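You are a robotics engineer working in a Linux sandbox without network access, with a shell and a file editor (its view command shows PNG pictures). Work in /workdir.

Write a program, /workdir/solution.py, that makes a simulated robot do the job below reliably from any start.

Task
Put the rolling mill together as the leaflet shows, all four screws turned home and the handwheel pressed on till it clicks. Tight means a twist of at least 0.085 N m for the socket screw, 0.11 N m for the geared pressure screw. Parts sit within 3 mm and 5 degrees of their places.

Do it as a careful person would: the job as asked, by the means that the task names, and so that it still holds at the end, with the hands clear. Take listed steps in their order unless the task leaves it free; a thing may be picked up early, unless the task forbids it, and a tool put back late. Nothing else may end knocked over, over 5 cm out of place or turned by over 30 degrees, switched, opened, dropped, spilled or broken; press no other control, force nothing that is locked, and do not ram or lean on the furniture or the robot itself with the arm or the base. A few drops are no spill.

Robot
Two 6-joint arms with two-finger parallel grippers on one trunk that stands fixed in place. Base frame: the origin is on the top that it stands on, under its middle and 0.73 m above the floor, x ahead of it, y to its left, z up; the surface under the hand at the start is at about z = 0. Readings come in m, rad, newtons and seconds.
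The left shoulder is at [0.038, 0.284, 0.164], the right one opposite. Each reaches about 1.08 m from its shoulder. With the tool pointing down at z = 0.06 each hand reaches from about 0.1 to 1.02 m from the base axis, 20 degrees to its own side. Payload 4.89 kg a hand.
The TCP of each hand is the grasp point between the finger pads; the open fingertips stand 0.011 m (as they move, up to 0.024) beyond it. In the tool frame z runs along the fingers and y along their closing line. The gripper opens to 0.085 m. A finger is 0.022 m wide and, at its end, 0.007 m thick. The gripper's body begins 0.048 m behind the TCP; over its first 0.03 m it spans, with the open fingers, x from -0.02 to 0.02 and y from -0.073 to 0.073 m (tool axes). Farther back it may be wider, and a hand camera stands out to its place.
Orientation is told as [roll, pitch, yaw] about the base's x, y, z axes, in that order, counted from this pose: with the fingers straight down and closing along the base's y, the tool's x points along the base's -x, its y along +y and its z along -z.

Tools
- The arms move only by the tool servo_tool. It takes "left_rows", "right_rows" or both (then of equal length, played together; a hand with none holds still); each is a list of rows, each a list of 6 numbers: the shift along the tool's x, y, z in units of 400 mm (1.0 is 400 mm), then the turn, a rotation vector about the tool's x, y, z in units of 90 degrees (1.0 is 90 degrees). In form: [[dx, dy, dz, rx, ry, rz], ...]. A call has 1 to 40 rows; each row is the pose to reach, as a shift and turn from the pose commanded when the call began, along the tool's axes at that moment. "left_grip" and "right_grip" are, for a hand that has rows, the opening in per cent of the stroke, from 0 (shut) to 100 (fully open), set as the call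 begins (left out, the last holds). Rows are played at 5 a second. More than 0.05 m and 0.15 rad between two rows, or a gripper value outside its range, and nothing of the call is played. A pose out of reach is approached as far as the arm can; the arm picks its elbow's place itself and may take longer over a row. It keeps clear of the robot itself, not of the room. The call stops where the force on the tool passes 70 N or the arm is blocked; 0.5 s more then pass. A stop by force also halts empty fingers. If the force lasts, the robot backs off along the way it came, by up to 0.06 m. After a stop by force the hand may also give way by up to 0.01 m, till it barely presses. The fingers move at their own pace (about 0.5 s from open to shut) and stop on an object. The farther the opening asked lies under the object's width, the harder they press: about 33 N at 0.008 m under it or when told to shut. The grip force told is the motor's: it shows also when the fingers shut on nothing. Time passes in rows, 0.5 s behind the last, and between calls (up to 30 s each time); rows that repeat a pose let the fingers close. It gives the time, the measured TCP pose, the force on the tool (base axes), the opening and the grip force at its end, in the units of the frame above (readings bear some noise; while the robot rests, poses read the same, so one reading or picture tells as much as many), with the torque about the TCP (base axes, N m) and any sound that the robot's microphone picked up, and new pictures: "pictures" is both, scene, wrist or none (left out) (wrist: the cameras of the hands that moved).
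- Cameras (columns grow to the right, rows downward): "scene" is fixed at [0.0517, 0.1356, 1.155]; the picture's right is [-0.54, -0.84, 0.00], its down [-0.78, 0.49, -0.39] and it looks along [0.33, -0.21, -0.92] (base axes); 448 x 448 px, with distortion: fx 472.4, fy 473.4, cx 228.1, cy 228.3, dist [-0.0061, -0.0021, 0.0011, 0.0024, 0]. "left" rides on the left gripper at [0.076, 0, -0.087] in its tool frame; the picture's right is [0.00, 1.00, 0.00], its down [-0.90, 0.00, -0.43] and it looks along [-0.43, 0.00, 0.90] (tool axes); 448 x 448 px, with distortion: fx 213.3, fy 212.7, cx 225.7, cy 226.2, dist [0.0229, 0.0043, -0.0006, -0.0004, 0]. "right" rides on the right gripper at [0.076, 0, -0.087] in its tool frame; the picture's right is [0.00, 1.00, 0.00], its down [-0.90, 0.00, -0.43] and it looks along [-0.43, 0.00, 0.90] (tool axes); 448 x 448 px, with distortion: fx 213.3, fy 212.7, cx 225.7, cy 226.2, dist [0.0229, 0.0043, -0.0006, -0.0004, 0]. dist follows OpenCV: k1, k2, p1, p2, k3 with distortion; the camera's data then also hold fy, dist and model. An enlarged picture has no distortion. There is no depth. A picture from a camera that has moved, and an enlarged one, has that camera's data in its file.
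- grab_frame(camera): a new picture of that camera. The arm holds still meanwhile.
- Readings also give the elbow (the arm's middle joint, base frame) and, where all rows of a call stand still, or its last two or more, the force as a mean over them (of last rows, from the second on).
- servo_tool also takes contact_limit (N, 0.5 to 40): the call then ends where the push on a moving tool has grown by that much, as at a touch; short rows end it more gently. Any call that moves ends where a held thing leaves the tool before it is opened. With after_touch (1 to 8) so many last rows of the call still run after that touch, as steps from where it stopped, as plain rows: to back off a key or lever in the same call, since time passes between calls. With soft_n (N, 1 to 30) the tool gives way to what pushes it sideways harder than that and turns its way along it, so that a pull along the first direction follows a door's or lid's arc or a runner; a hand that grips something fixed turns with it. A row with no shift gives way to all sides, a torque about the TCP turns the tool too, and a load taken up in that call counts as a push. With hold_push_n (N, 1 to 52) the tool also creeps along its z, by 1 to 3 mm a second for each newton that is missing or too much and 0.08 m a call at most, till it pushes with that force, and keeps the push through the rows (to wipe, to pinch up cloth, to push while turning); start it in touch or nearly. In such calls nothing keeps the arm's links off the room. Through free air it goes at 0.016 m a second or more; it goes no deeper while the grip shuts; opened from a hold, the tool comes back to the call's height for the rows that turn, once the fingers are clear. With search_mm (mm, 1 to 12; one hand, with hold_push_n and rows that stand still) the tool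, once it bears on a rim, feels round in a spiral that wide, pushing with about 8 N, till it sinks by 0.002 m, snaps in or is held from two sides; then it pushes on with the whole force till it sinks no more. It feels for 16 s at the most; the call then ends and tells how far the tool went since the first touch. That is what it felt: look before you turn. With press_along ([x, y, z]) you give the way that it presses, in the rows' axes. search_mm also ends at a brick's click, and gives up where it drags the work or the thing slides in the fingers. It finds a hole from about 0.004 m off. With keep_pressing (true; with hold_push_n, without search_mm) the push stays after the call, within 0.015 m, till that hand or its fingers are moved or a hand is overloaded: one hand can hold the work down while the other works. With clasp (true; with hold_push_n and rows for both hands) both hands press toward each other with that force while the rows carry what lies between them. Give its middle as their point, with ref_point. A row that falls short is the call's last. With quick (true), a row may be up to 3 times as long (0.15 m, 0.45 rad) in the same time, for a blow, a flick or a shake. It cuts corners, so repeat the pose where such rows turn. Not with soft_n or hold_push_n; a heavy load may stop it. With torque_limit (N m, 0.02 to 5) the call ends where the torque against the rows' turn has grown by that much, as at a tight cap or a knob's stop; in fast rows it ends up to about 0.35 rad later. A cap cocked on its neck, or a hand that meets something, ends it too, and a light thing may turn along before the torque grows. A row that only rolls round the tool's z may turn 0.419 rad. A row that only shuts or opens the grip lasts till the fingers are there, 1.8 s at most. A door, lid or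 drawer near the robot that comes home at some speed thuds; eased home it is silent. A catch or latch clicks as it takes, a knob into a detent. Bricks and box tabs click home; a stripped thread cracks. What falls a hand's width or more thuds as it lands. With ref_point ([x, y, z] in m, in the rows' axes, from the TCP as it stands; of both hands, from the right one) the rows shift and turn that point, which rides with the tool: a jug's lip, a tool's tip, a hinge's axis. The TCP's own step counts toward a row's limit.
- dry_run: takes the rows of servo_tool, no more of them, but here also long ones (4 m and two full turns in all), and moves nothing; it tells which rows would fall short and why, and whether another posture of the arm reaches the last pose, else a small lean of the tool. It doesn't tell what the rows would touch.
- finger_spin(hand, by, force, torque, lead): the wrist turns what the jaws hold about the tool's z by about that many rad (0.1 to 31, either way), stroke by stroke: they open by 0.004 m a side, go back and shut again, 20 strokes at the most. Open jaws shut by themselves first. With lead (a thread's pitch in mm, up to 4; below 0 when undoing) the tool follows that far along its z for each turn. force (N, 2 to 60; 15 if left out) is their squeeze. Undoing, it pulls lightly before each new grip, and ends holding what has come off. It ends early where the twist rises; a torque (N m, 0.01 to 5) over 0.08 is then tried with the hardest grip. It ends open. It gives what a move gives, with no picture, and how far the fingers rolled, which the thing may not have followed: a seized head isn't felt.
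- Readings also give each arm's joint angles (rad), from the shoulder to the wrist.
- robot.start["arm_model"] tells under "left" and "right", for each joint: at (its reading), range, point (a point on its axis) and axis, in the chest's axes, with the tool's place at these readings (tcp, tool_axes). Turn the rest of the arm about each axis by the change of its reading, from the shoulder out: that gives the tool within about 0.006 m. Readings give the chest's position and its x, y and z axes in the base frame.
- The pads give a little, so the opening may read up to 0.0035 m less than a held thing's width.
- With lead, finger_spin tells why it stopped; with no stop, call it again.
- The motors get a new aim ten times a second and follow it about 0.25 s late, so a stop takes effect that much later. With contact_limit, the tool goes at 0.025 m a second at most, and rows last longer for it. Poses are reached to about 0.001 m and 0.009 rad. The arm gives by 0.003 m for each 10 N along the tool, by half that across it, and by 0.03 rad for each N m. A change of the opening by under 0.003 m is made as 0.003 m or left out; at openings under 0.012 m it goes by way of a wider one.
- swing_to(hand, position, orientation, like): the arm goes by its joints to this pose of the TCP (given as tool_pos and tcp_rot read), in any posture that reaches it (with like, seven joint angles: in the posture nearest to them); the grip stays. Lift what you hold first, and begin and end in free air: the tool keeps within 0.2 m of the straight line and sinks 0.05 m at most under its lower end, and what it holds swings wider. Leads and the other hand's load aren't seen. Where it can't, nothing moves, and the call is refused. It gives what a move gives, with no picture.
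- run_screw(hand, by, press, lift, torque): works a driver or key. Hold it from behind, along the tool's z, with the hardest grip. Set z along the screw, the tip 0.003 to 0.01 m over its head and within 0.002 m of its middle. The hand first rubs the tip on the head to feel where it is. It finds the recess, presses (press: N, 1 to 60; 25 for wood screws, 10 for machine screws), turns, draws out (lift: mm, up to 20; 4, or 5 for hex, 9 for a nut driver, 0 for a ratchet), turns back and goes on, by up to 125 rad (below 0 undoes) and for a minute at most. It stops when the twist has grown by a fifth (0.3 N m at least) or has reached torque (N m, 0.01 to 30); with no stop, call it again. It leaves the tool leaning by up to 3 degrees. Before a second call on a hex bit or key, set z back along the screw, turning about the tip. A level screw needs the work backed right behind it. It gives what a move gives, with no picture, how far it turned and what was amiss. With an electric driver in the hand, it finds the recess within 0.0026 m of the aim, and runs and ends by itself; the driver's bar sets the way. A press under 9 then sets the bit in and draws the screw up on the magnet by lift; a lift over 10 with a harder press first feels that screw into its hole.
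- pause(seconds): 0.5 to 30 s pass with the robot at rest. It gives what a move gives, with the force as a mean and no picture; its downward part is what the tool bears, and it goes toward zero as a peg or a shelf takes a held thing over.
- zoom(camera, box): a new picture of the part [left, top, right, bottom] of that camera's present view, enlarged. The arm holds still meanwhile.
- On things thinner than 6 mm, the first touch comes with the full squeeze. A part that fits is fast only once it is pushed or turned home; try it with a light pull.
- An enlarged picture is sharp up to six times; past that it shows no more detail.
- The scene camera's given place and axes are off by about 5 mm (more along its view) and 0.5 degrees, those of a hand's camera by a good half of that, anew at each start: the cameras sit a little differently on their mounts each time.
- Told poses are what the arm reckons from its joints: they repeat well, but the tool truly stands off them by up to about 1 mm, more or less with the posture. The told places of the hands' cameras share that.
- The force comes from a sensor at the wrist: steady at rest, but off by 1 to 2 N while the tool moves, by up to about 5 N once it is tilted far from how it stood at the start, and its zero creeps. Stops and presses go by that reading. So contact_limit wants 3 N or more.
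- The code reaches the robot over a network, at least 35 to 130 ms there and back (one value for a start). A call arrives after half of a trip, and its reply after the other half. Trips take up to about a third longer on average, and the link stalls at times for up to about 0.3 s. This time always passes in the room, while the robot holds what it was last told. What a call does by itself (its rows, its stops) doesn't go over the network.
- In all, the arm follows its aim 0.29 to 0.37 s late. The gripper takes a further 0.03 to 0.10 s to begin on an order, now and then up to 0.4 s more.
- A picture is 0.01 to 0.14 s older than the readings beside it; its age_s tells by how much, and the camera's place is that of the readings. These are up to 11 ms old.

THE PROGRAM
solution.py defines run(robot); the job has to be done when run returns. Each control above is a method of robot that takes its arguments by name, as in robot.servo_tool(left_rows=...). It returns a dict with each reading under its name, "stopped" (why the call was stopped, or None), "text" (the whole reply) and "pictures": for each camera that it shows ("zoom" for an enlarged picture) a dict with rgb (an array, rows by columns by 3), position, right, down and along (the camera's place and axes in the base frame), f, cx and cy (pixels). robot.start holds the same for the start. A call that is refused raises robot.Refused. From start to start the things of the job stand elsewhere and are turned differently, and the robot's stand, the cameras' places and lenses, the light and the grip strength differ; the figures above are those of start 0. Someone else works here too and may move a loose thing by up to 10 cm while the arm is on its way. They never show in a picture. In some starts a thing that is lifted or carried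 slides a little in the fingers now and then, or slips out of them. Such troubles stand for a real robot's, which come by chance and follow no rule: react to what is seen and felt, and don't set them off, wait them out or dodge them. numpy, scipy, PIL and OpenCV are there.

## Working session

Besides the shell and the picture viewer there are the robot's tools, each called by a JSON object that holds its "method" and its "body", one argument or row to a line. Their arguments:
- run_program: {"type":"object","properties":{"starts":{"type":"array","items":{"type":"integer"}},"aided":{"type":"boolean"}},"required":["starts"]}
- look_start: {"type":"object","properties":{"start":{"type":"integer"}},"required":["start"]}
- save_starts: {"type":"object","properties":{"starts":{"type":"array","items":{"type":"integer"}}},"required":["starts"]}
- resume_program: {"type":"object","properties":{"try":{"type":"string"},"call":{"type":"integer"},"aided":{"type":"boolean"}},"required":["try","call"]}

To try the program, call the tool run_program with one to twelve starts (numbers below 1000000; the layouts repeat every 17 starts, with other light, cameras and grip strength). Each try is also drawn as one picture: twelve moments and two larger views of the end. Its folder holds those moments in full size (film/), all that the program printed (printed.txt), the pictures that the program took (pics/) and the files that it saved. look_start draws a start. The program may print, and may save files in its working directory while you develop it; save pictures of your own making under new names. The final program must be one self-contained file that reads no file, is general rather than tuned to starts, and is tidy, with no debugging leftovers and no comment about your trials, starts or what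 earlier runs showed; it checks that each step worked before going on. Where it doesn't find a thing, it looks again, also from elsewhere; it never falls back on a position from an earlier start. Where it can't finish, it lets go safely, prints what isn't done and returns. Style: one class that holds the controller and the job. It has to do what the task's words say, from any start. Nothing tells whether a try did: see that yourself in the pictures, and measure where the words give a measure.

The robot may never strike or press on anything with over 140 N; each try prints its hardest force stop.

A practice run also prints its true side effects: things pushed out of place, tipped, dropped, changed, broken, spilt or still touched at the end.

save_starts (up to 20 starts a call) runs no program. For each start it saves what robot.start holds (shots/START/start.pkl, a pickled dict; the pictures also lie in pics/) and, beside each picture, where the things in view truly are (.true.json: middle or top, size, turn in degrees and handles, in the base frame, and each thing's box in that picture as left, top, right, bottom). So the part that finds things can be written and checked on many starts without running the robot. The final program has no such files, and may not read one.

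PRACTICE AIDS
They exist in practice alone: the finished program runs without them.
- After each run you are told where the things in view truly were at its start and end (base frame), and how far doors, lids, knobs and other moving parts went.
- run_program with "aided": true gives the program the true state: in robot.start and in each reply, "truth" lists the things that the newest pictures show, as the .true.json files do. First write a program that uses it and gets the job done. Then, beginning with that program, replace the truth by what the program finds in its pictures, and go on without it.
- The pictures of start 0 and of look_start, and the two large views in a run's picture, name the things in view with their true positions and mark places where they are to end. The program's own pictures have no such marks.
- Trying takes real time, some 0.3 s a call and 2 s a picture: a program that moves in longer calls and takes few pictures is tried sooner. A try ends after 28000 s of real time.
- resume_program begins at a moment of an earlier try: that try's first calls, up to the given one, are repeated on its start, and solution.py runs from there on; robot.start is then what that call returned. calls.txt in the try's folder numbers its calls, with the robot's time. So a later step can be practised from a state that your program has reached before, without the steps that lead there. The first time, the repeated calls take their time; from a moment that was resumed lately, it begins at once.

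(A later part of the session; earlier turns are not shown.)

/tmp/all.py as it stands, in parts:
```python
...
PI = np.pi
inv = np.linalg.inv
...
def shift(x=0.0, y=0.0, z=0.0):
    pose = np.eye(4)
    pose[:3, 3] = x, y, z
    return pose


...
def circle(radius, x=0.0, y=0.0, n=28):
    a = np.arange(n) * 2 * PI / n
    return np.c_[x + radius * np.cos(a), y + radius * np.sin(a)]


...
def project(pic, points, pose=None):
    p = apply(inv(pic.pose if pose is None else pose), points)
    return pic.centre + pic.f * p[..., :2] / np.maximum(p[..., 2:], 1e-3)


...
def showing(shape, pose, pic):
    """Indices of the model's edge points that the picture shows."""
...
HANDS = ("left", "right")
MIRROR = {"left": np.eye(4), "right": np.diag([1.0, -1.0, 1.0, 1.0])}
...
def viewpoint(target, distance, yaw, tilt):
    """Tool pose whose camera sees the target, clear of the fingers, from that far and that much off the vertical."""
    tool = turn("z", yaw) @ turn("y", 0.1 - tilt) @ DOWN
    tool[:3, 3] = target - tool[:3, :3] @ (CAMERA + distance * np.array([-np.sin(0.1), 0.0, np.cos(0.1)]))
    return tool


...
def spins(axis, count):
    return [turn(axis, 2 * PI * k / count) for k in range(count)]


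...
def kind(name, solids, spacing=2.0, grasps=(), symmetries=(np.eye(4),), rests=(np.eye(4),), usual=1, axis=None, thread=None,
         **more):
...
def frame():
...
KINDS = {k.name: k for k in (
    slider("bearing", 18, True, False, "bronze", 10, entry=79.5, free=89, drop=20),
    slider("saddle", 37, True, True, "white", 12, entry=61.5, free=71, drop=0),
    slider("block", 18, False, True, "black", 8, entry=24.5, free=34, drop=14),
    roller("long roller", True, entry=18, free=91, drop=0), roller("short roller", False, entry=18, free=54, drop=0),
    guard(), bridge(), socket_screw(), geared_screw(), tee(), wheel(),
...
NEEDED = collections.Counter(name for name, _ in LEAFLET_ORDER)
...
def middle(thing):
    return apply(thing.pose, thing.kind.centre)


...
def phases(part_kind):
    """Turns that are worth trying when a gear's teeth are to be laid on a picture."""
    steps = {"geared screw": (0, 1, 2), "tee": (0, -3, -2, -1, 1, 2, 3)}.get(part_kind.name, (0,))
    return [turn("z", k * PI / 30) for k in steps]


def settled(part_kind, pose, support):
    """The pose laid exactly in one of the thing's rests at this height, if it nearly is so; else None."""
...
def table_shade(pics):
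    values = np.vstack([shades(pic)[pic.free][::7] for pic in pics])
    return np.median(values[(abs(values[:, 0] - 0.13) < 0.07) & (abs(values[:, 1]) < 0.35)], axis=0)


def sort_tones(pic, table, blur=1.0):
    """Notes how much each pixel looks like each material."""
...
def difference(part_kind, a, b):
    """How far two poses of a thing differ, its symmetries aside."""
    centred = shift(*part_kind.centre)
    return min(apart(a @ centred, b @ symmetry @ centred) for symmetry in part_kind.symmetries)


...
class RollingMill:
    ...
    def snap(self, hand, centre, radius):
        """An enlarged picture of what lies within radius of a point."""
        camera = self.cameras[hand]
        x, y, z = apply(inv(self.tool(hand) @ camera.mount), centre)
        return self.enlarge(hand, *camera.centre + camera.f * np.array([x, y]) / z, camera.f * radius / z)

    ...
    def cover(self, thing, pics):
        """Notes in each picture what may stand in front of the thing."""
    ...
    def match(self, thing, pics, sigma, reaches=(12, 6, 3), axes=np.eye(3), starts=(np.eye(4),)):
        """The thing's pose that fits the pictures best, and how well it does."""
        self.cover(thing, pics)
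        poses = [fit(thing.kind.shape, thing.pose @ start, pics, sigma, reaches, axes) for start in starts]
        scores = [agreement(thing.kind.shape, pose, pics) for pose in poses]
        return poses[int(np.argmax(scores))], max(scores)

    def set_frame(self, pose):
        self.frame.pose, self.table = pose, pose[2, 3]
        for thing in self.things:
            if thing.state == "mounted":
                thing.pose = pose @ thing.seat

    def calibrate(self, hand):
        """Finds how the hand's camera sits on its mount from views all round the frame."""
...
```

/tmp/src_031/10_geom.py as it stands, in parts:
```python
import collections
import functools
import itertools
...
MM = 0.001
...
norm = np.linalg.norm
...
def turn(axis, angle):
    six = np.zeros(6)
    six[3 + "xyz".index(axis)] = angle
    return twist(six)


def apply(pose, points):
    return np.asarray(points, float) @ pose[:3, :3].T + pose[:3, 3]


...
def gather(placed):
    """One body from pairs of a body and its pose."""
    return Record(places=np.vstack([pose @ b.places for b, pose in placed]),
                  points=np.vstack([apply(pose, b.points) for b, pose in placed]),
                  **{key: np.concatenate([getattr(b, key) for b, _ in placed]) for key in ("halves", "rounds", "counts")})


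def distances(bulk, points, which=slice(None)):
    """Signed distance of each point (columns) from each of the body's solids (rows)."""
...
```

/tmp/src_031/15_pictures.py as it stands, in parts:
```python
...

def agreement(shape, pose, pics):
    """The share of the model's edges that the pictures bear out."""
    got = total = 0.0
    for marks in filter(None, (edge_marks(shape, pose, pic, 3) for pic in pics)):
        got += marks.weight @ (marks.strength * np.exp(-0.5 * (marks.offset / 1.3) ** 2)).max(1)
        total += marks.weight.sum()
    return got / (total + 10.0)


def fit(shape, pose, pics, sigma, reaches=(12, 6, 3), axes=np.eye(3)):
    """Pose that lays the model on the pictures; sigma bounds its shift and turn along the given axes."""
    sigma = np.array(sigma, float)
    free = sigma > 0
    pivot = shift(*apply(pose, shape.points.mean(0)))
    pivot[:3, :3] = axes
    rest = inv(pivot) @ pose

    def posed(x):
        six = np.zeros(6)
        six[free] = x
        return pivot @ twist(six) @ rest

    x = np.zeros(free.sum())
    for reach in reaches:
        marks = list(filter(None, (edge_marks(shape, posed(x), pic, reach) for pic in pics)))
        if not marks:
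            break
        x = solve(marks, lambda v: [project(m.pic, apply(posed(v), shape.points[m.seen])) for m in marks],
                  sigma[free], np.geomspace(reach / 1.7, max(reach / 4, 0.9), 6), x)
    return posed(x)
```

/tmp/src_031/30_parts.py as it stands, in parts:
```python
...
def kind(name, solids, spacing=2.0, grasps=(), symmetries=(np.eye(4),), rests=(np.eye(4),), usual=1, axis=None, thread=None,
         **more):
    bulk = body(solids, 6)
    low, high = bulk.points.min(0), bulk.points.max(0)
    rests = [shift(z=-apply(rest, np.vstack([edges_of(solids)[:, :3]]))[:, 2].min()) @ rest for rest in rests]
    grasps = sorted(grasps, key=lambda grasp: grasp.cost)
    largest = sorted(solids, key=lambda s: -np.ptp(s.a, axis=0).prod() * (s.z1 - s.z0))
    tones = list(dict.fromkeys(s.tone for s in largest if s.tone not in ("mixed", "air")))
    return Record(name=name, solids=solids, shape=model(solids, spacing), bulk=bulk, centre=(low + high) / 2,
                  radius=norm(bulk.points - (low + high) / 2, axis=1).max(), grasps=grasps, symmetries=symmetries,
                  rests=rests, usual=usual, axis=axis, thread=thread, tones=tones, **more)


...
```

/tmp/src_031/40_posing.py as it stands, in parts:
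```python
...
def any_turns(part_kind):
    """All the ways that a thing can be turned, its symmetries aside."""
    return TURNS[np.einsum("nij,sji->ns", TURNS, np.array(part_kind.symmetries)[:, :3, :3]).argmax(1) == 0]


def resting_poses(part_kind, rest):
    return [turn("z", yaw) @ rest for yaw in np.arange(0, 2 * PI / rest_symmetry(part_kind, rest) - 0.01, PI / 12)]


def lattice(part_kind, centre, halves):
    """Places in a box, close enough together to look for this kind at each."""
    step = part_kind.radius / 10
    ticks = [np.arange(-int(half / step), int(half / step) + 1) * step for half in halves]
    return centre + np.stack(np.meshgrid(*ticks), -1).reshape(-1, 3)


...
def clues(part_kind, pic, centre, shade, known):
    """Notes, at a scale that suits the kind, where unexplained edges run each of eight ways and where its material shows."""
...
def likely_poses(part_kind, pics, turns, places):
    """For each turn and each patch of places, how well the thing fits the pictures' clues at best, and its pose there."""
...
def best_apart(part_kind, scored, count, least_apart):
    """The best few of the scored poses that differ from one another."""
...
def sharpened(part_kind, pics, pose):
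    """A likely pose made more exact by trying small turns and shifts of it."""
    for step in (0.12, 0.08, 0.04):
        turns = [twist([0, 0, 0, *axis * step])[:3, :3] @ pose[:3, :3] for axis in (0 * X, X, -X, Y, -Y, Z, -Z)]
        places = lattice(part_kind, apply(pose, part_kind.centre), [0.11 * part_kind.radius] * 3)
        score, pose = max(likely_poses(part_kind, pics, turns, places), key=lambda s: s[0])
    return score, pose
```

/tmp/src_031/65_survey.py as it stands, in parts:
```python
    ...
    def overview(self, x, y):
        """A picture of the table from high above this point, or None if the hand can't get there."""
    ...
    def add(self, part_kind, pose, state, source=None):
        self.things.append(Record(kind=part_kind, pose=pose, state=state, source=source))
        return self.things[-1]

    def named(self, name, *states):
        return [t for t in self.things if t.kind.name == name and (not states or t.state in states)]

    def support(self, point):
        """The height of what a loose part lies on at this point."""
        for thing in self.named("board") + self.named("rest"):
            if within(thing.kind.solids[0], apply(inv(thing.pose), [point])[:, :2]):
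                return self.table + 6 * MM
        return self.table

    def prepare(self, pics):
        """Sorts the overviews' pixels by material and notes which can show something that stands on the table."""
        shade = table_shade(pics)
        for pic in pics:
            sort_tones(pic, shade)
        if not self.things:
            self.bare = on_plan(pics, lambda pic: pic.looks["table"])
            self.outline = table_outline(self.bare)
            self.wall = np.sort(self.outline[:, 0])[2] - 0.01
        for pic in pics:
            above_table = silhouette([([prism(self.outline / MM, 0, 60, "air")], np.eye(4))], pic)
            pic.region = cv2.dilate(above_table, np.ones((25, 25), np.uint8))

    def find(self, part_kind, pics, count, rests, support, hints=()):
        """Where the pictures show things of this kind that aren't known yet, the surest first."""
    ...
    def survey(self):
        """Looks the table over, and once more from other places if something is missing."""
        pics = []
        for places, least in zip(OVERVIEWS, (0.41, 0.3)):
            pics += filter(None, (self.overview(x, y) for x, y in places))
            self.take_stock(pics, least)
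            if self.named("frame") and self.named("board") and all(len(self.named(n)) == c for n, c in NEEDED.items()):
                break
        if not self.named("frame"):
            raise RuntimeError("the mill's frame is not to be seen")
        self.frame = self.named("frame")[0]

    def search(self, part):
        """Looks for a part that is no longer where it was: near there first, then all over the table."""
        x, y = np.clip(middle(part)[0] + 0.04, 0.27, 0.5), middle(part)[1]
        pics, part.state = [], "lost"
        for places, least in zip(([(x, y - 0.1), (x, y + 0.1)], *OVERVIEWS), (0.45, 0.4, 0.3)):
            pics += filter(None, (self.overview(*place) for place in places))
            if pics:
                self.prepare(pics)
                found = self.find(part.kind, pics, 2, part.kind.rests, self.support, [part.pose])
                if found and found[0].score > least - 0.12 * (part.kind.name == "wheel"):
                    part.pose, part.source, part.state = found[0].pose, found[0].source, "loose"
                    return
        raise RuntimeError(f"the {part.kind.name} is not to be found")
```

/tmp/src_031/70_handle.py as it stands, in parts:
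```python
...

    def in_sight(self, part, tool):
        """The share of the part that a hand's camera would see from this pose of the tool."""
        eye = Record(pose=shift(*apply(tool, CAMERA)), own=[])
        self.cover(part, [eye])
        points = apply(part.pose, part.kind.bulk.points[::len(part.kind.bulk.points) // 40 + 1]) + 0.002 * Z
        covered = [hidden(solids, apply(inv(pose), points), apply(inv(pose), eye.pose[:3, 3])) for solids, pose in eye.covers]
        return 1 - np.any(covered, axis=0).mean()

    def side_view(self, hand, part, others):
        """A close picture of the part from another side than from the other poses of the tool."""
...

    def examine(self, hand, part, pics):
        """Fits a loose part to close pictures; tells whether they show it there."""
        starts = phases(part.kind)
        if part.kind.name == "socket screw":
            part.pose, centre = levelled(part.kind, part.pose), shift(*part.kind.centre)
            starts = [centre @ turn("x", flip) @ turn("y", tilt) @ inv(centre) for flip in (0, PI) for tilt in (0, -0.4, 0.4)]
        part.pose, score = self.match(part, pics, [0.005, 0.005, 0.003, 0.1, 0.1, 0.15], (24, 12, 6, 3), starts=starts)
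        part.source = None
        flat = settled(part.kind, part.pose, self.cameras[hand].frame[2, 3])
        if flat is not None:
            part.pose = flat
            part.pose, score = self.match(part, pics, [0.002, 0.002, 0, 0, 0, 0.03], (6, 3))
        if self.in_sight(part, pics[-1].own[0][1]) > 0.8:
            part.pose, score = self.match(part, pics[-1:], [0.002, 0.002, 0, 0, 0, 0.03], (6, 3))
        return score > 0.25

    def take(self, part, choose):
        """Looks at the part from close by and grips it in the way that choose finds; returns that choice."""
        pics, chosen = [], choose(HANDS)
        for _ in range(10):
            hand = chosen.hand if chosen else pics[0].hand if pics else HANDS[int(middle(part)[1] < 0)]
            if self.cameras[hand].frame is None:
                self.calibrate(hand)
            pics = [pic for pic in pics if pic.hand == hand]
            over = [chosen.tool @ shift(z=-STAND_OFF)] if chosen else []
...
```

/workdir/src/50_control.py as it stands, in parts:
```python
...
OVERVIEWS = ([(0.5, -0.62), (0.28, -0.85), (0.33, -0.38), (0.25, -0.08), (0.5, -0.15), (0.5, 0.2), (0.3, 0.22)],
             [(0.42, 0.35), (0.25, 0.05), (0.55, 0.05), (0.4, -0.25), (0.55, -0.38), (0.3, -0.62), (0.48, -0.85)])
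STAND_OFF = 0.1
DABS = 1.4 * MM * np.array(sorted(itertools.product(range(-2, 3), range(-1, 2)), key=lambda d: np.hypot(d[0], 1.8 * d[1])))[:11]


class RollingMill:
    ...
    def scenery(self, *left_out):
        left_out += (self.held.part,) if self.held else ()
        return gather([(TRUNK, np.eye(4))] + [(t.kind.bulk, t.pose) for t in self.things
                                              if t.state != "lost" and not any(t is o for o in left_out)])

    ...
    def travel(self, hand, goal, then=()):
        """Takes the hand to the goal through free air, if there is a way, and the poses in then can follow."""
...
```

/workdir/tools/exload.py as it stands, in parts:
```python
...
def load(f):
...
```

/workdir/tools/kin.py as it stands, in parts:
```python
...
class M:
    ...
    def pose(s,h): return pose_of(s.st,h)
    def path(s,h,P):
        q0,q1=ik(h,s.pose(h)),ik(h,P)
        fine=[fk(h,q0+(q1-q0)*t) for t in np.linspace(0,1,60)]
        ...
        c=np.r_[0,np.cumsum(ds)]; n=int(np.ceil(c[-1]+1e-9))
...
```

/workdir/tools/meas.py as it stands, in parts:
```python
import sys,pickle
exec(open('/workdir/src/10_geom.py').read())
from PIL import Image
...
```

```bash
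cd /workdir && python - <<'EOF'
def sub(f,a,b):
    s=open(f).read(); assert s.count(a)==1,(f,a,s.count(a)); open(f,'w').write(s.replace(a,b))
def cut(f,a,b,new):
    s=open(f).read(); i=s.index(a); j=s.index(b,i) if b else len(s); open(f,'w').write(s[:i]+new+s[j:]); return s[i:j]

# --- looking closely (moved out of 70_handle)
old=cut('src/70_handle.py','    def in_sight(self','    def take(self','')
views=old[:old.index('    def examine(')]
open('src/62_close.py','w').write('''    # ------------------------------------------------------------ looking closely at a loose part

'''+views+'''    def laid_on(self, part, pose, pics):
        """How well the part fits close pictures near this pose, and its pose there, laid in a rest if it nearly is."""
        part.pose = pose
        part.pose, score = self.match(part, pics, [0.005, 0.005, 0.003, 0.1, 0.1, 0.15], (24, 12, 6, 3), starts=phases(part.kind))
        flat = settled(part.kind, part.pose, self.support(middle(part)))
        if flat is not None:
            part.pose = flat
            part.pose, score = self.match(part, pics, [0.002, 0.002, 0, 0, 0, 0.03], (6, 3))
        taken = any(norm(middle(twin) - middle(part)) < 0.5 * part.kind.radius
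                    for twin in self.named(part.kind.name, "loose", "mounted") if twin is not part)
        sunk = distances(gather([(self.frame.kind.bulk, self.frame.pose)]), middle(part)[None]).min() < -3 * MM \\
            or apply(part.pose, part.kind.bulk.points)[:, 2].min() < self.table - 3 * MM
        return (0.0 if taken or sunk else score), part.pose

    def identify(self, part, pics, guesses, count):
        """The best fit from the likeliest of the guessed poses: its score and pose."""
        likeliest = best_apart(part.kind, guesses, count, 0.03)
        return max((self.laid_on(part, sharpened(part.kind, pics, pose)[1], pics) for _, pose in likeliest), key=lambda f: f[0])

    def note_clues(self, hand, part, pics, centre):
        self.cover(part, pics)
        near = [t for t in self.things if t is not part and t.state != "lost" and t.kind.tones
                and norm(middle(t) - centre) < t.kind.radius + part.kind.radius + 0.1]
        for pic in pics:
            clues(part.kind, pic, centre, self.cameras[hand].shade, near)

    def examine(self, hand, part, pics):
        """Fits a loose part to close pictures in every way that it may lie; tells whether they show it there."""
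        part_kind, supposed, centre = part.kind, part.pose, middle(part)
        self.note_clues(hand, part, pics, centre)
        guesses = likely_poses(part_kind, pics, [(spin @ supposed)[:3, :3] for spin in spins("z", 2)],
                               lattice(part_kind, centre, [0.016, 0.016, 0.002]))
        for rest in part_kind.rests:
            place = [*centre[:2], self.support(centre) + apply(rest, part_kind.centre)[2]]
            guesses += likely_poses(part_kind, pics, resting_turns(part_kind, rest), lattice(part_kind, place, [0.016, 0.016, 0]))
        fits = [self.laid_on(part, supposed, pics), self.identify(part, pics, guesses, 4)]
        if max(score for score, _ in fits) < SURE:
            places = lattice(part_kind, centre, [0.016, 0.016, 0.012])
            fits.append(self.identify(part, pics, likely_poses(part_kind, pics, any_turns(part_kind), places), 5))
        score, part.pose = max(fits, key=lambda f: f[0])
        if score < FAIR:
            part.pose = supposed
            return False
        if self.in_sight(part, pics[-1].own[0][1]) > 0.8:
            part.pose = self.match(part, pics[-1:], [0.002, 0.002, 0, 0, 0, 0.03], (6, 3))[0]
        part.source = None
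        return True

    def use(self, hand):
        """Goes by this hand's camera from now on."""
        if self.cameras[hand].frame is None:
            self.calibrate(hand)
        self.set_frame(self.cameras[hand].frame)

    def inspect(self, part):
        """Looks at where a part may be from two sides; tells whether it is there."""
        hand, pics = self.hand_for(middle(part)), []
        self.use(hand)
        for _ in range(2):
            pics.append(self.side_view(hand, part, [pic.own[0][1] for pic in pics]))
        return self.examine(hand, part, pics)

    def hand_for(self, point):
        """The hand that is best placed to look at a point."""
        return min(HANDS, key=lambda hand: -point[1] * MIRROR[hand][1, 1] + 0.3 * (self.cameras[hand].frame is None))

''')
sub('src/40_posing.py','''def resting_poses(part_kind, rest):
    return [turn("z", yaw) @ rest for yaw in''','''def resting_turns(part_kind, rest):
    return [(turn("z", yaw) @ rest)[:3, :3] for yaw in''')
sub('src/50_control.py','STAND_OFF = 0.1\n','STAND_OFF = 0.1\nFAIR, SURE = 0.34, 0.45\n')
sub('src/65_survey.py','''            sort_tones(pic, shade)
''','''            sort_tones(pic, shade)
        for hand, camera in self.cameras.items():
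            camera.shade = table_shade([pic for pic in pics if pic.hand == hand] or pics)
''')
sub('src/65_survey.py','''        self.frame = self.named("frame")[0]
''','''        self.frame = self.named("frame")[0]
        for name, count in NEEDED.items():
            for _ in range(count - len(self.named(name))):
                self.add(KINDS[name], self.frame.pose, "lost")
''')
cut('src/65_survey.py','    def search(self',None,'''    def search_table(self, part, pics, ruled_out):
        """Goes to see where the overviews may show the part; tells whether it is at one of these places."""
        self.prepare(pics)
        for guess in self.find(part.kind, pics, 2, part.kind.rests, self.support, [part.pose])[:3]:
            if guess.score > 0.2 and all(norm(middle(guess) - place) > 0.012 for place in ruled_out):
                ruled_out.append(middle(guess))
                part.pose, part.source = guess.pose, guess.source
                with contextlib.suppress(RuntimeError):
                    if self.inspect(part):
                        return True
        return False

    def search_mill(self, part):
        """Looks for the part on the mill and close by it, however it may lie; tells whether it is there."""
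        centre, pics = apply(self.frame.pose, [0, 0.01, 0.06]), []
        hand, radius = self.hand_for(centre), part.kind.radius
        self.use(hand)
        for yaw, tilt in ((-1.6, 0.45), (0.0, 0.45), (1.6, 0.45), (2.6, 0.1)):
            if self.travel(hand, viewpoint(centre, 0.3, yaw, tilt)):
                pics.append(self.snap(hand, centre, 0.13))
        places = lattice(part.kind, centre + 0.03 * Z, [0.1, 0.13, 0.09], 0.004)
        world, thinnest = self.scenery(part), np.ptp(part.kind.bulk.points, axis=0).min() / 2
        room = np.minimum(np.concatenate([distances(world, some).min(0) for some in np.array_split(places, 100)]), places[:, 2])
        places, guesses = places[(room > 0.6 * thinnest) & (room < 0.8 * radius)], []
        self.note_clues(hand, part, pics, centre)
        for pair in zip(pics, pics[1:]):
            guesses += likely_poses(part.kind, pair, any_turns(part.kind)[::3], places)
        fits = [self.laid_on(part, sharpened(part.kind, pics, pose)[1], pics) for _, pose in best_apart(part.kind, guesses, 12, 0.04)]
        for score, part.pose in best_apart(part.kind, fits, 2, 0.04):
            if score > 0.25 and self.inspect(part):
                return True
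        return False

    def search(self, part):
        """Looks for a part that is no longer where it was: near there first, then on the mill, then all over the table."""
        last, pics, ruled_out = part.pose, [], []
        x, y = np.clip(middle(part)[0] + 0.04, 0.27, 0.5), middle(part)[1]
        for places in ([(x, y - 0.1), (x, y + 0.1)], None, *OVERVIEWS):
            pics += filter(None, (self.overview(*place) for place in places or ()))
            if self.search_table(part, pics, ruled_out) if places and pics else self.search_mill(part):
                part.state = "loose"
                return
            part.pose = last
        raise RuntimeError(f"the {part.kind.name} is not to be found")

''')
sub('src/40_posing.py','''def lattice(part_kind, centre, halves):
    """Places in a box, close enough together to look for this kind at each."""
    step = part_kind.radius / 10''','''def lattice(part_kind, centre, halves, finest=0.0):
    """Places in a box, close enough together to look for this kind at each."""
    step = max(part_kind.radius / 10, finest)''')
sub('src/10_geom.py','import functools','import contextlib\nimport functools')
EOF
cat > tools/extest.py <<'EOF'
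exec(open('/workdir/tools/exload.py').read())
def shade_of(d):
    P=pickle.load(open(sorted(glob.glob(d+'/pics_*.pkl'),key=lambda f:int(f.split('_')[-1][:-4]))[0],'rb')); P=[Record(**p) for p in P]
    return {h:table_shade([p for p in P if p.hand==h] or P) for h in HANDS}
if __name__=='__main__':
  for f in sys.argv[1:]:
    m,part,pics,d=load(f); hand=pics[0].hand; m.cameras[hand].shade=shade_of(os.path.dirname(f))[hand]; m.set_frame=lambda p:None
    m.table=d['frames'][hand][2,3]
    L=[]; orig=m.laid_on
    def lo(p,pose,pics):
        r=orig(p,pose,pics); L.append((r[0],r[1])); return r
    m.laid_on=lo; t0=time.time(); ok=m.examine(hand,part,pics)
    c=middle(part); T=[np.array(t.get('middle',t.get('centre',[9,9,9]))) for t in d['truth'] or [] if part.kind.name.split()[-1] in t['name']]
    off=min((t-c for t in T),key=norm)*1000 if T else None
    print(f[-26:],part.kind.name,ok,'%.1fs'%(time.time()-t0),off,' '.join('%.2f(%.0f)'%(s,1000*difference(part.kind,p,part.pose)) for s,p in L),flush=True)
EOF
python tools/extest.py runs/030_start2[14]/ex_*.pkl runs/030_start19/ex_0[01]*.pkl
```

```text
ns/030_start21/ex_0082.pkl bearing True 0.5s [-0.19  0.52 -1.53] 0.44(314) 0.44(314) 0.48(0) 0.24(165) 0.00(195)
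ns/030_start21/ex_0109.pkl bearing True 0.5s [ 0.26  1.13 -1.53] 0.54(0) 0.54(0) 0.54(314) 0.00(137) 0.54(0)
ns/030_start21/ex_0135.pkl long roller True 0.6s [ 0.11  0.25 -0.37] 0.59(0) 0.00(28) 0.42(323) 0.00(37) 0.32(17)
ns/030_start21/ex_0184.pkl wheel True 0.6s [-0.54  7.71 -0.18] 0.59(0) 0.22(333) 0.42(19) 0.18(324) 0.17(334)
ns/030_start24/ex_0147.pkl bridge True 0.8s [ 0.39  0.83 -0.21] 0.74(0) 0.74(0) 0.00(342) 0.00(287) 0.00(308)
ns/030_start24/ex_0173.pkl geared screw True 3.5s [1.12 0.9  0.17] 0.44(1) 0.44(1) 0.14(109) 0.08(109) 0.07(106) 0.44(6) 0.44(6) 0.44(1) 0.18(19) 0.10(67)
ns/030_start24/ex_0250.pkl tee True 4.0s [1.29 0.5  0.17] 0.57(0) 0.57(0) 0.40(126) 0.41(94) 0.10(219)
ns/030_start24/ex_0279.pkl geared screw True 1.5s [1.53 0.63 0.17] 0.68(5) 0.68(0) 0.13(92) 0.13(72) 0.12(99)
ns/030_start24/ex_0298.pkl geared screw True 1.4s [1.34 0.93 0.17] 0.47(1) 0.47(1) 0.10(112) 0.09(114) 0.06(89)
ns/030_start24/ex_0317.pkl geared screw True 1.4s [1.69 1.15 0.17] 0.47(1) 0.47(1) 0.00(120) 0.07(106) 0.12(109)
ns/030_start24/ex_0336.pkl geared screw True 1.3s [1.28 1.5  0.17] 0.45(1) 0.45(1) 0.00(103) 0.09(106) 0.00(73)
ns/030_start24/ex_0355.pkl geared screw True 3.3s [0.95 0.95 0.17] 0.43(12) 0.43(12) 0.10(117) 0.14(99) 0.09(122) 0.43(2) 0.00(41) 0.43(2) 0.43(2) 0.43(2)
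ns/030_start19/ex_0086.pkl bearing True 0.5s [ 0.67  0.46 -0.34] 0.26(320) 0.47(314) 0.49(0) 0.21(156) 0.00(152)
ns/030_start19/ex_0117.pkl bearing True 0.4s [-0.42  0.89 -0.34] 0.48(314) 0.48(314) 0.51(0) 0.23(135) 0.00(161)
ns/030_start19/ex_0142.pkl bearing True 0.4s [ 0.31 -0.22 -0.34] 0.52(0) 0.41(315) 0.52(0) 0.24(168) 0.00(176)
ns/030_start19/ex_0161.pkl bearing True 0.4s [-0.16  0.19 -0.34] 0.47(314) 0.49(0) 0.47(314) 0.27(300) 0.49(0)
ns/030_start19/ex_0179.pkl bearing True 0.3s [ 0.16  0.24 -0.34] 0.49(314) 0.51(0) 0.49(314) 0.23(308) 0.51(0)
ns/030_start19/ex_0198.pkl bearing True 0.3s [-0.04  0.38 -0.34] 0.44(314) 0.46(0) 0.44(314) 0.22(307) 0.46(0)
```

```bash
cd /workdir && cat > tools/exshow.py <<'EOF'
_n=__name__; __name__='x'; exec(open('/workdir/tools/extest.py').read())
def over(kd,pose,pic,txt=''):
    im=pic.rgb.copy()
    if pose is not None:
        i=showing(kd.shape,pose,pic)
        for x,y in project(pic,apply(pose,kd.shape.points[i])): cv2.circle(im,(int(x*16),int(y*16)),16,(255,0,255),-1,cv2.LINE_AA,4)
    cv2.putText(im,txt,(4,20),0,0.7,(255,255,0),2); return im
rows=[]
for f in sys.argv[1:]:
    m,part,pics,d=load(f); hand=pics[0].hand; m.cameras[hand].shade=shade_of(os.path.dirname(f))[hand]; m.table=d['frames'][hand][2,3]
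    m.examine(hand,part,pics); m.cover(part,pics)
    rows.append(np.hstack([over(part.kind,None,p) for p in pics[-2:]]+[over(part.kind,part.pose,p) for p in pics[-2:]]))
Image.fromarray(np.vstack(rows)).resize((1400,350*len(rows))).save('/tmp/ex.png')
EOF
python tools/exshow.py runs/030_start21/ex_0082.pkl runs/030_start21/ex_0184.pkl runs/030_start19/ex_0142.pkl
```

```text
(no output)
```

View /tmp/ex.png

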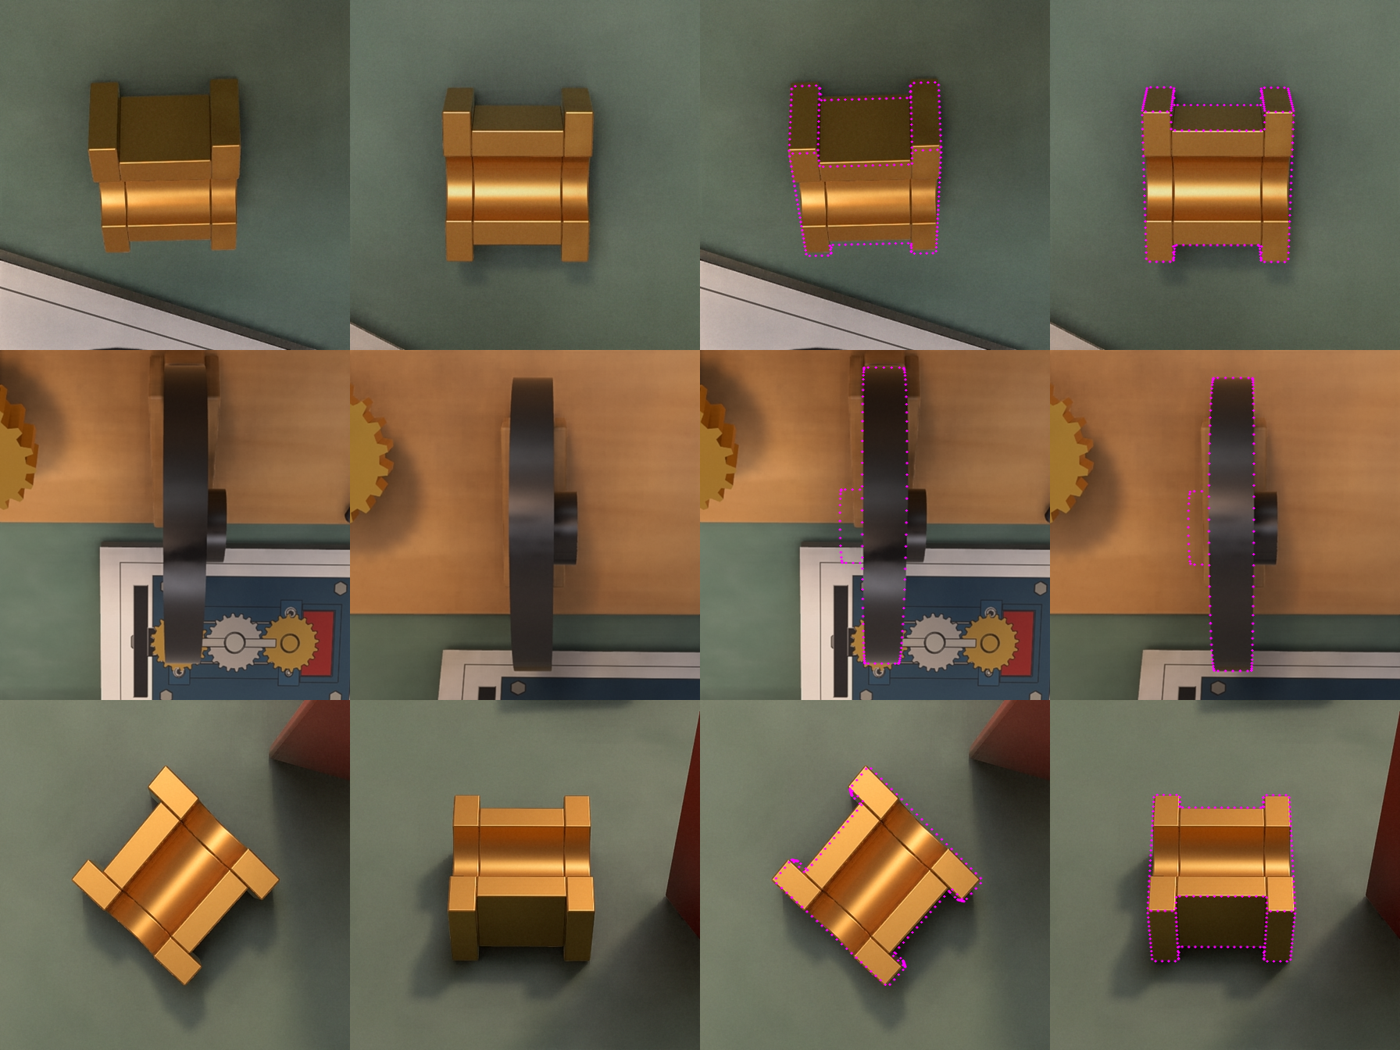

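```bash
cd /workdir && cat > tools/ed.py <<'EOF'
def sub(f,a,b):
    f='/workdir/src/'+f; s=open(f).read(); assert s.count(a)==1,(f,a,s.count(a)); open(f,'w').write(s.replace(a,b))
def cut(f,a,b,new):
    f='/workdir/src/'+f; s=open(f).read(); i=s.index(a); j=s.index(b,i) if b else len(s); open(f,'w').write(s[:i]+new+s[j:]); return s[i:j]
EOF
python - <<'EOF'
exec(open('/workdir/tools/ed.py').read())
cut('15_pictures.py','def agreement(','def fit(','''def borne_out(shape, pose, pics):
    """How much of the model's edges the pictures bear out, and how much of them is in view."""
    got = total = 0.0
    for marks in filter(None, (edge_marks(shape, pose, pic, 3) for pic in pics)):
        got += marks.weight @ (marks.strength * np.exp(-0.5 * (marks.offset / 1.3) ** 2)).max(1)
        total += marks.weight.sum()
    return got, total


def agreement(shape, pose, pics):
    got, total = borne_out(shape, pose, pics)
    return got / (total + 10.0)


''')
sub('30_parts.py','''    return Record(name=name, solids=solids,''','''    main = largest[0].pose @ shift(*(largest[0].a.min(0) + largest[0].a.max(0)) / 2, (largest[0].z0 + largest[0].z1) / 2)
    pivot = shift(*main[:3, 3])
    flips = [pivot @ turn(axis, PI) @ inv(pivot) for axis in "xyz"]
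    return Record(name=name, flips=flips, solids=solids,''')
cut('62_close.py','    def laid_on(','    def note_clues(','''    def laid_on(self, part, pose, pics):
        """The part fitted to close pictures near this pose and laid in a rest if it nearly is, with how well that fits."""
        part.pose = pose
        part.pose, score = self.match(part, pics, [0.005, 0.005, 0.003, 0.1, 0.1, 0.15], (24, 12, 6, 3), starts=phases(part.kind))
        flat = settled(part.kind, part.pose, self.support(middle(part)))
        if flat is not None:
            part.pose = flat
            part.pose, score = self.match(part, pics, [0.002, 0.002, 0.001, 0, 0, 0.03], (6, 3))
        got, total = borne_out(part.kind.shape, part.pose, pics)
        taken = any(norm(middle(twin) - middle(part)) < 0.5 * part.kind.radius
                    for twin in self.named(part.kind.name, "loose", "mounted") if twin is not part)
        sunk = distances(gather([(self.frame.kind.bulk, self.frame.pose)]), middle(part)[None]).min() < -3 * MM \\
            or apply(part.pose, part.kind.bulk.points)[:, 2].min() < self.table - 3 * MM
        possible = not (taken or sunk)
        return Record(pose=part.pose, score=score * possible, merit=got * possible - 0.25 * total)

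    def try_guesses(self, part, pics, guesses, count):
        """Fits from the likeliest of the guessed poses, the best first."""
        fits = [self.laid_on(part, sharpened(part.kind, pics, pose)[1], pics) for _, pose in best_apart(part.kind, guesses, count, 0.03)]
        return sorted(fits, key=lambda f: -f.merit)

''')
cut('62_close.py','        fits = [self.laid_on(part, supposed, pics)','        if self.in_sight(part, pics[-1]','''        fits = [self.laid_on(part, supposed, pics), *self.try_guesses(part, pics, guesses, 4)]
        if max(f.score for f in fits) < SURE:
            places = lattice(part_kind, centre, [0.016, 0.016, 0.012])
            fits += self.try_guesses(part, pics, likely_poses(part_kind, pics, any_turns(part_kind), places), 5)
        best = max(fits, key=lambda f: f.merit)
        for pose in (best.pose @ flip for flip in part_kind.flips):
            if all(difference(part_kind, pose, f.pose) > 0.002 for f in fits):
                fits.append(self.laid_on(part, pose, pics))
        best = max(fits, key=lambda f: f.merit)
        part.pose = best.pose if best.score > FAIR else supposed
        if best.score <= FAIR:
            return False
''')
cut('65_survey.py','        fits = [self.laid_on(part, sharpened','        return False\n\n    def search(self','''        fits = [(f.merit, f.pose) for f in self.try_guesses(part, pics, guesses, 12) if f.score > 0.25]
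        for _, part.pose in best_apart(part.kind, fits, 2, 0.04):
            if self.inspect(part):
                return True
''')
EOF
sed -i 's/L.append((r\[0\],r\[1\]))/L.append(r)/; s/for s,p in L)/for s,p in [(r.score,r.pose) for r in L])/' tools/extest.py
python - <<'EOF'
s=open('/workdir/tools/extest.py').read()
s=s.replace("' '.join('%.2f(%.0f)'%(s,1000*difference(part.kind,p,part.pose)) for s,p in [(r.score,r.pose) for r in L])","' '.join('%.2f/%.0f(%.0f)'%(r.score,r.merit,1000*difference(part.kind,r.pose,part.pose)) for r in sorted(L,key=lambda r:-r.merit) if r.score>0.2)")
open('/workdir/tools/extest.py','w').write(s)
EOF
python tools/extest.py runs/030_start2[14]/ex_*.pkl runs/030_start19/ex_0[01]*.pkl; python tools/exshow.py runs/030_start21/ex_0082.pkl runs/030_start21/ex_0184.pkl runs/030_start24/ex_0355.pkl
```

```text
ns/030_start21/ex_0082.pkl bearing True 0.5s [-0.6   0.26 -0.15] 0.56/154(0) 0.56/154(0) 0.62/115(314) 0.24/-4(179)
ns/030_start21/ex_0109.pkl bearing True 0.5s [ 0.24  1.19 -1.34] 0.54/168(0) 0.54/168(0) 0.54/168(0) 0.54/99(314)
ns/030_start21/ex_0135.pkl long roller True 0.8s [ 0.11  0.25 -0.37] 0.59/137(0) 0.42/70(323) 0.42/69(323) 0.42/69(323) 0.34/33(16)
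ns/030_start21/ex_0184.pkl wheel True 0.6s [-0.56 -0.28 -0.16] 0.70/76(0) 0.59/59(322) 0.42/30(324) 0.22/-8(44)
ns/030_start24/ex_0147.pkl bridge True 0.8s [ 0.39  0.83 -0.21] 0.74/384(0) 0.74/384(0)
ns/030_start24/ex_0173.pkl geared screw True 1.3s [1.28 1.1  0.9 ] 0.55/181(0) 0.55/181(0) 0.50/153(341)
ns/030_start24/ex_0250.pkl tee True 3.4s [1.31 0.47 0.54] 0.57/183(0) 0.57/182(0) 0.41/96(95) 0.40/93(126)
ns/030_start24/ex_0279.pkl geared screw True 1.6s [1.54 0.66 0.45] 0.70/223(0) 0.70/223(5) 0.64/195(340) 0.64/195(340)
ns/030_start24/ex_0298.pkl geared screw True 1.5s [ 1.33  0.72 -0.4 ] 0.53/173(1) 0.53/173(1) 0.48/144(341)
ns/030_start24/ex_0317.pkl geared screw True 1.5s [ 1.6   0.86 -0.68] 0.62/223(1) 0.62/223(1) 0.55/184(341)
ns/030_start24/ex_0336.pkl geared screw True 1.4s [ 1.13  1.25 -0.69] 0.61/219(1) 0.61/219(1) 0.55/182(342) 0.55/182(342)
ns/030_start24/ex_0355.pkl geared screw True 1.5s [ 0.88  0.82 -0.24] 0.45/125(2) 0.45/124(2) 0.42/102(340) 0.42/102(340)
ns/030_start19/ex_0086.pkl bearing True 0.5s [0.56 0.2  0.53] 0.55/160(0) 0.59/114(314) 0.31/35(6) 0.21/-16(187)
ns/030_start19/ex_0117.pkl bearing True 0.4s [-0.52  0.94  0.07] 0.51/141(0) 0.51/141(0) 0.54/99(315) 0.23/-6(201)
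ns/030_start19/ex_0142.pkl bearing True 0.3s [0.47 0.43 0.49] 0.58/170(0) 0.70/120(314) 0.69/119(314) 0.24/-0(170)
ns/030_start19/ex_0161.pkl bearing True 0.4s [-0.5   0.18  0.62] 0.58/154(1) 0.58/154(1) 0.57/108(314) 0.57/108(314) 0.27/9(299)
ns/030_start19/ex_0179.pkl bearing True 0.3s [-0.09  0.24  0.41] 0.58/155(0) 0.58/155(0) 0.57/107(314) 0.57/107(314) 0.23/-5(307)
ns/030_start19/ex_0198.pkl bearing True 0.3s [-0.34  0.38  0.51] 0.52/129(1) 0.52/128(1) 0.52/90(314) 0.52/90(314) 0.22/-7(307)
```

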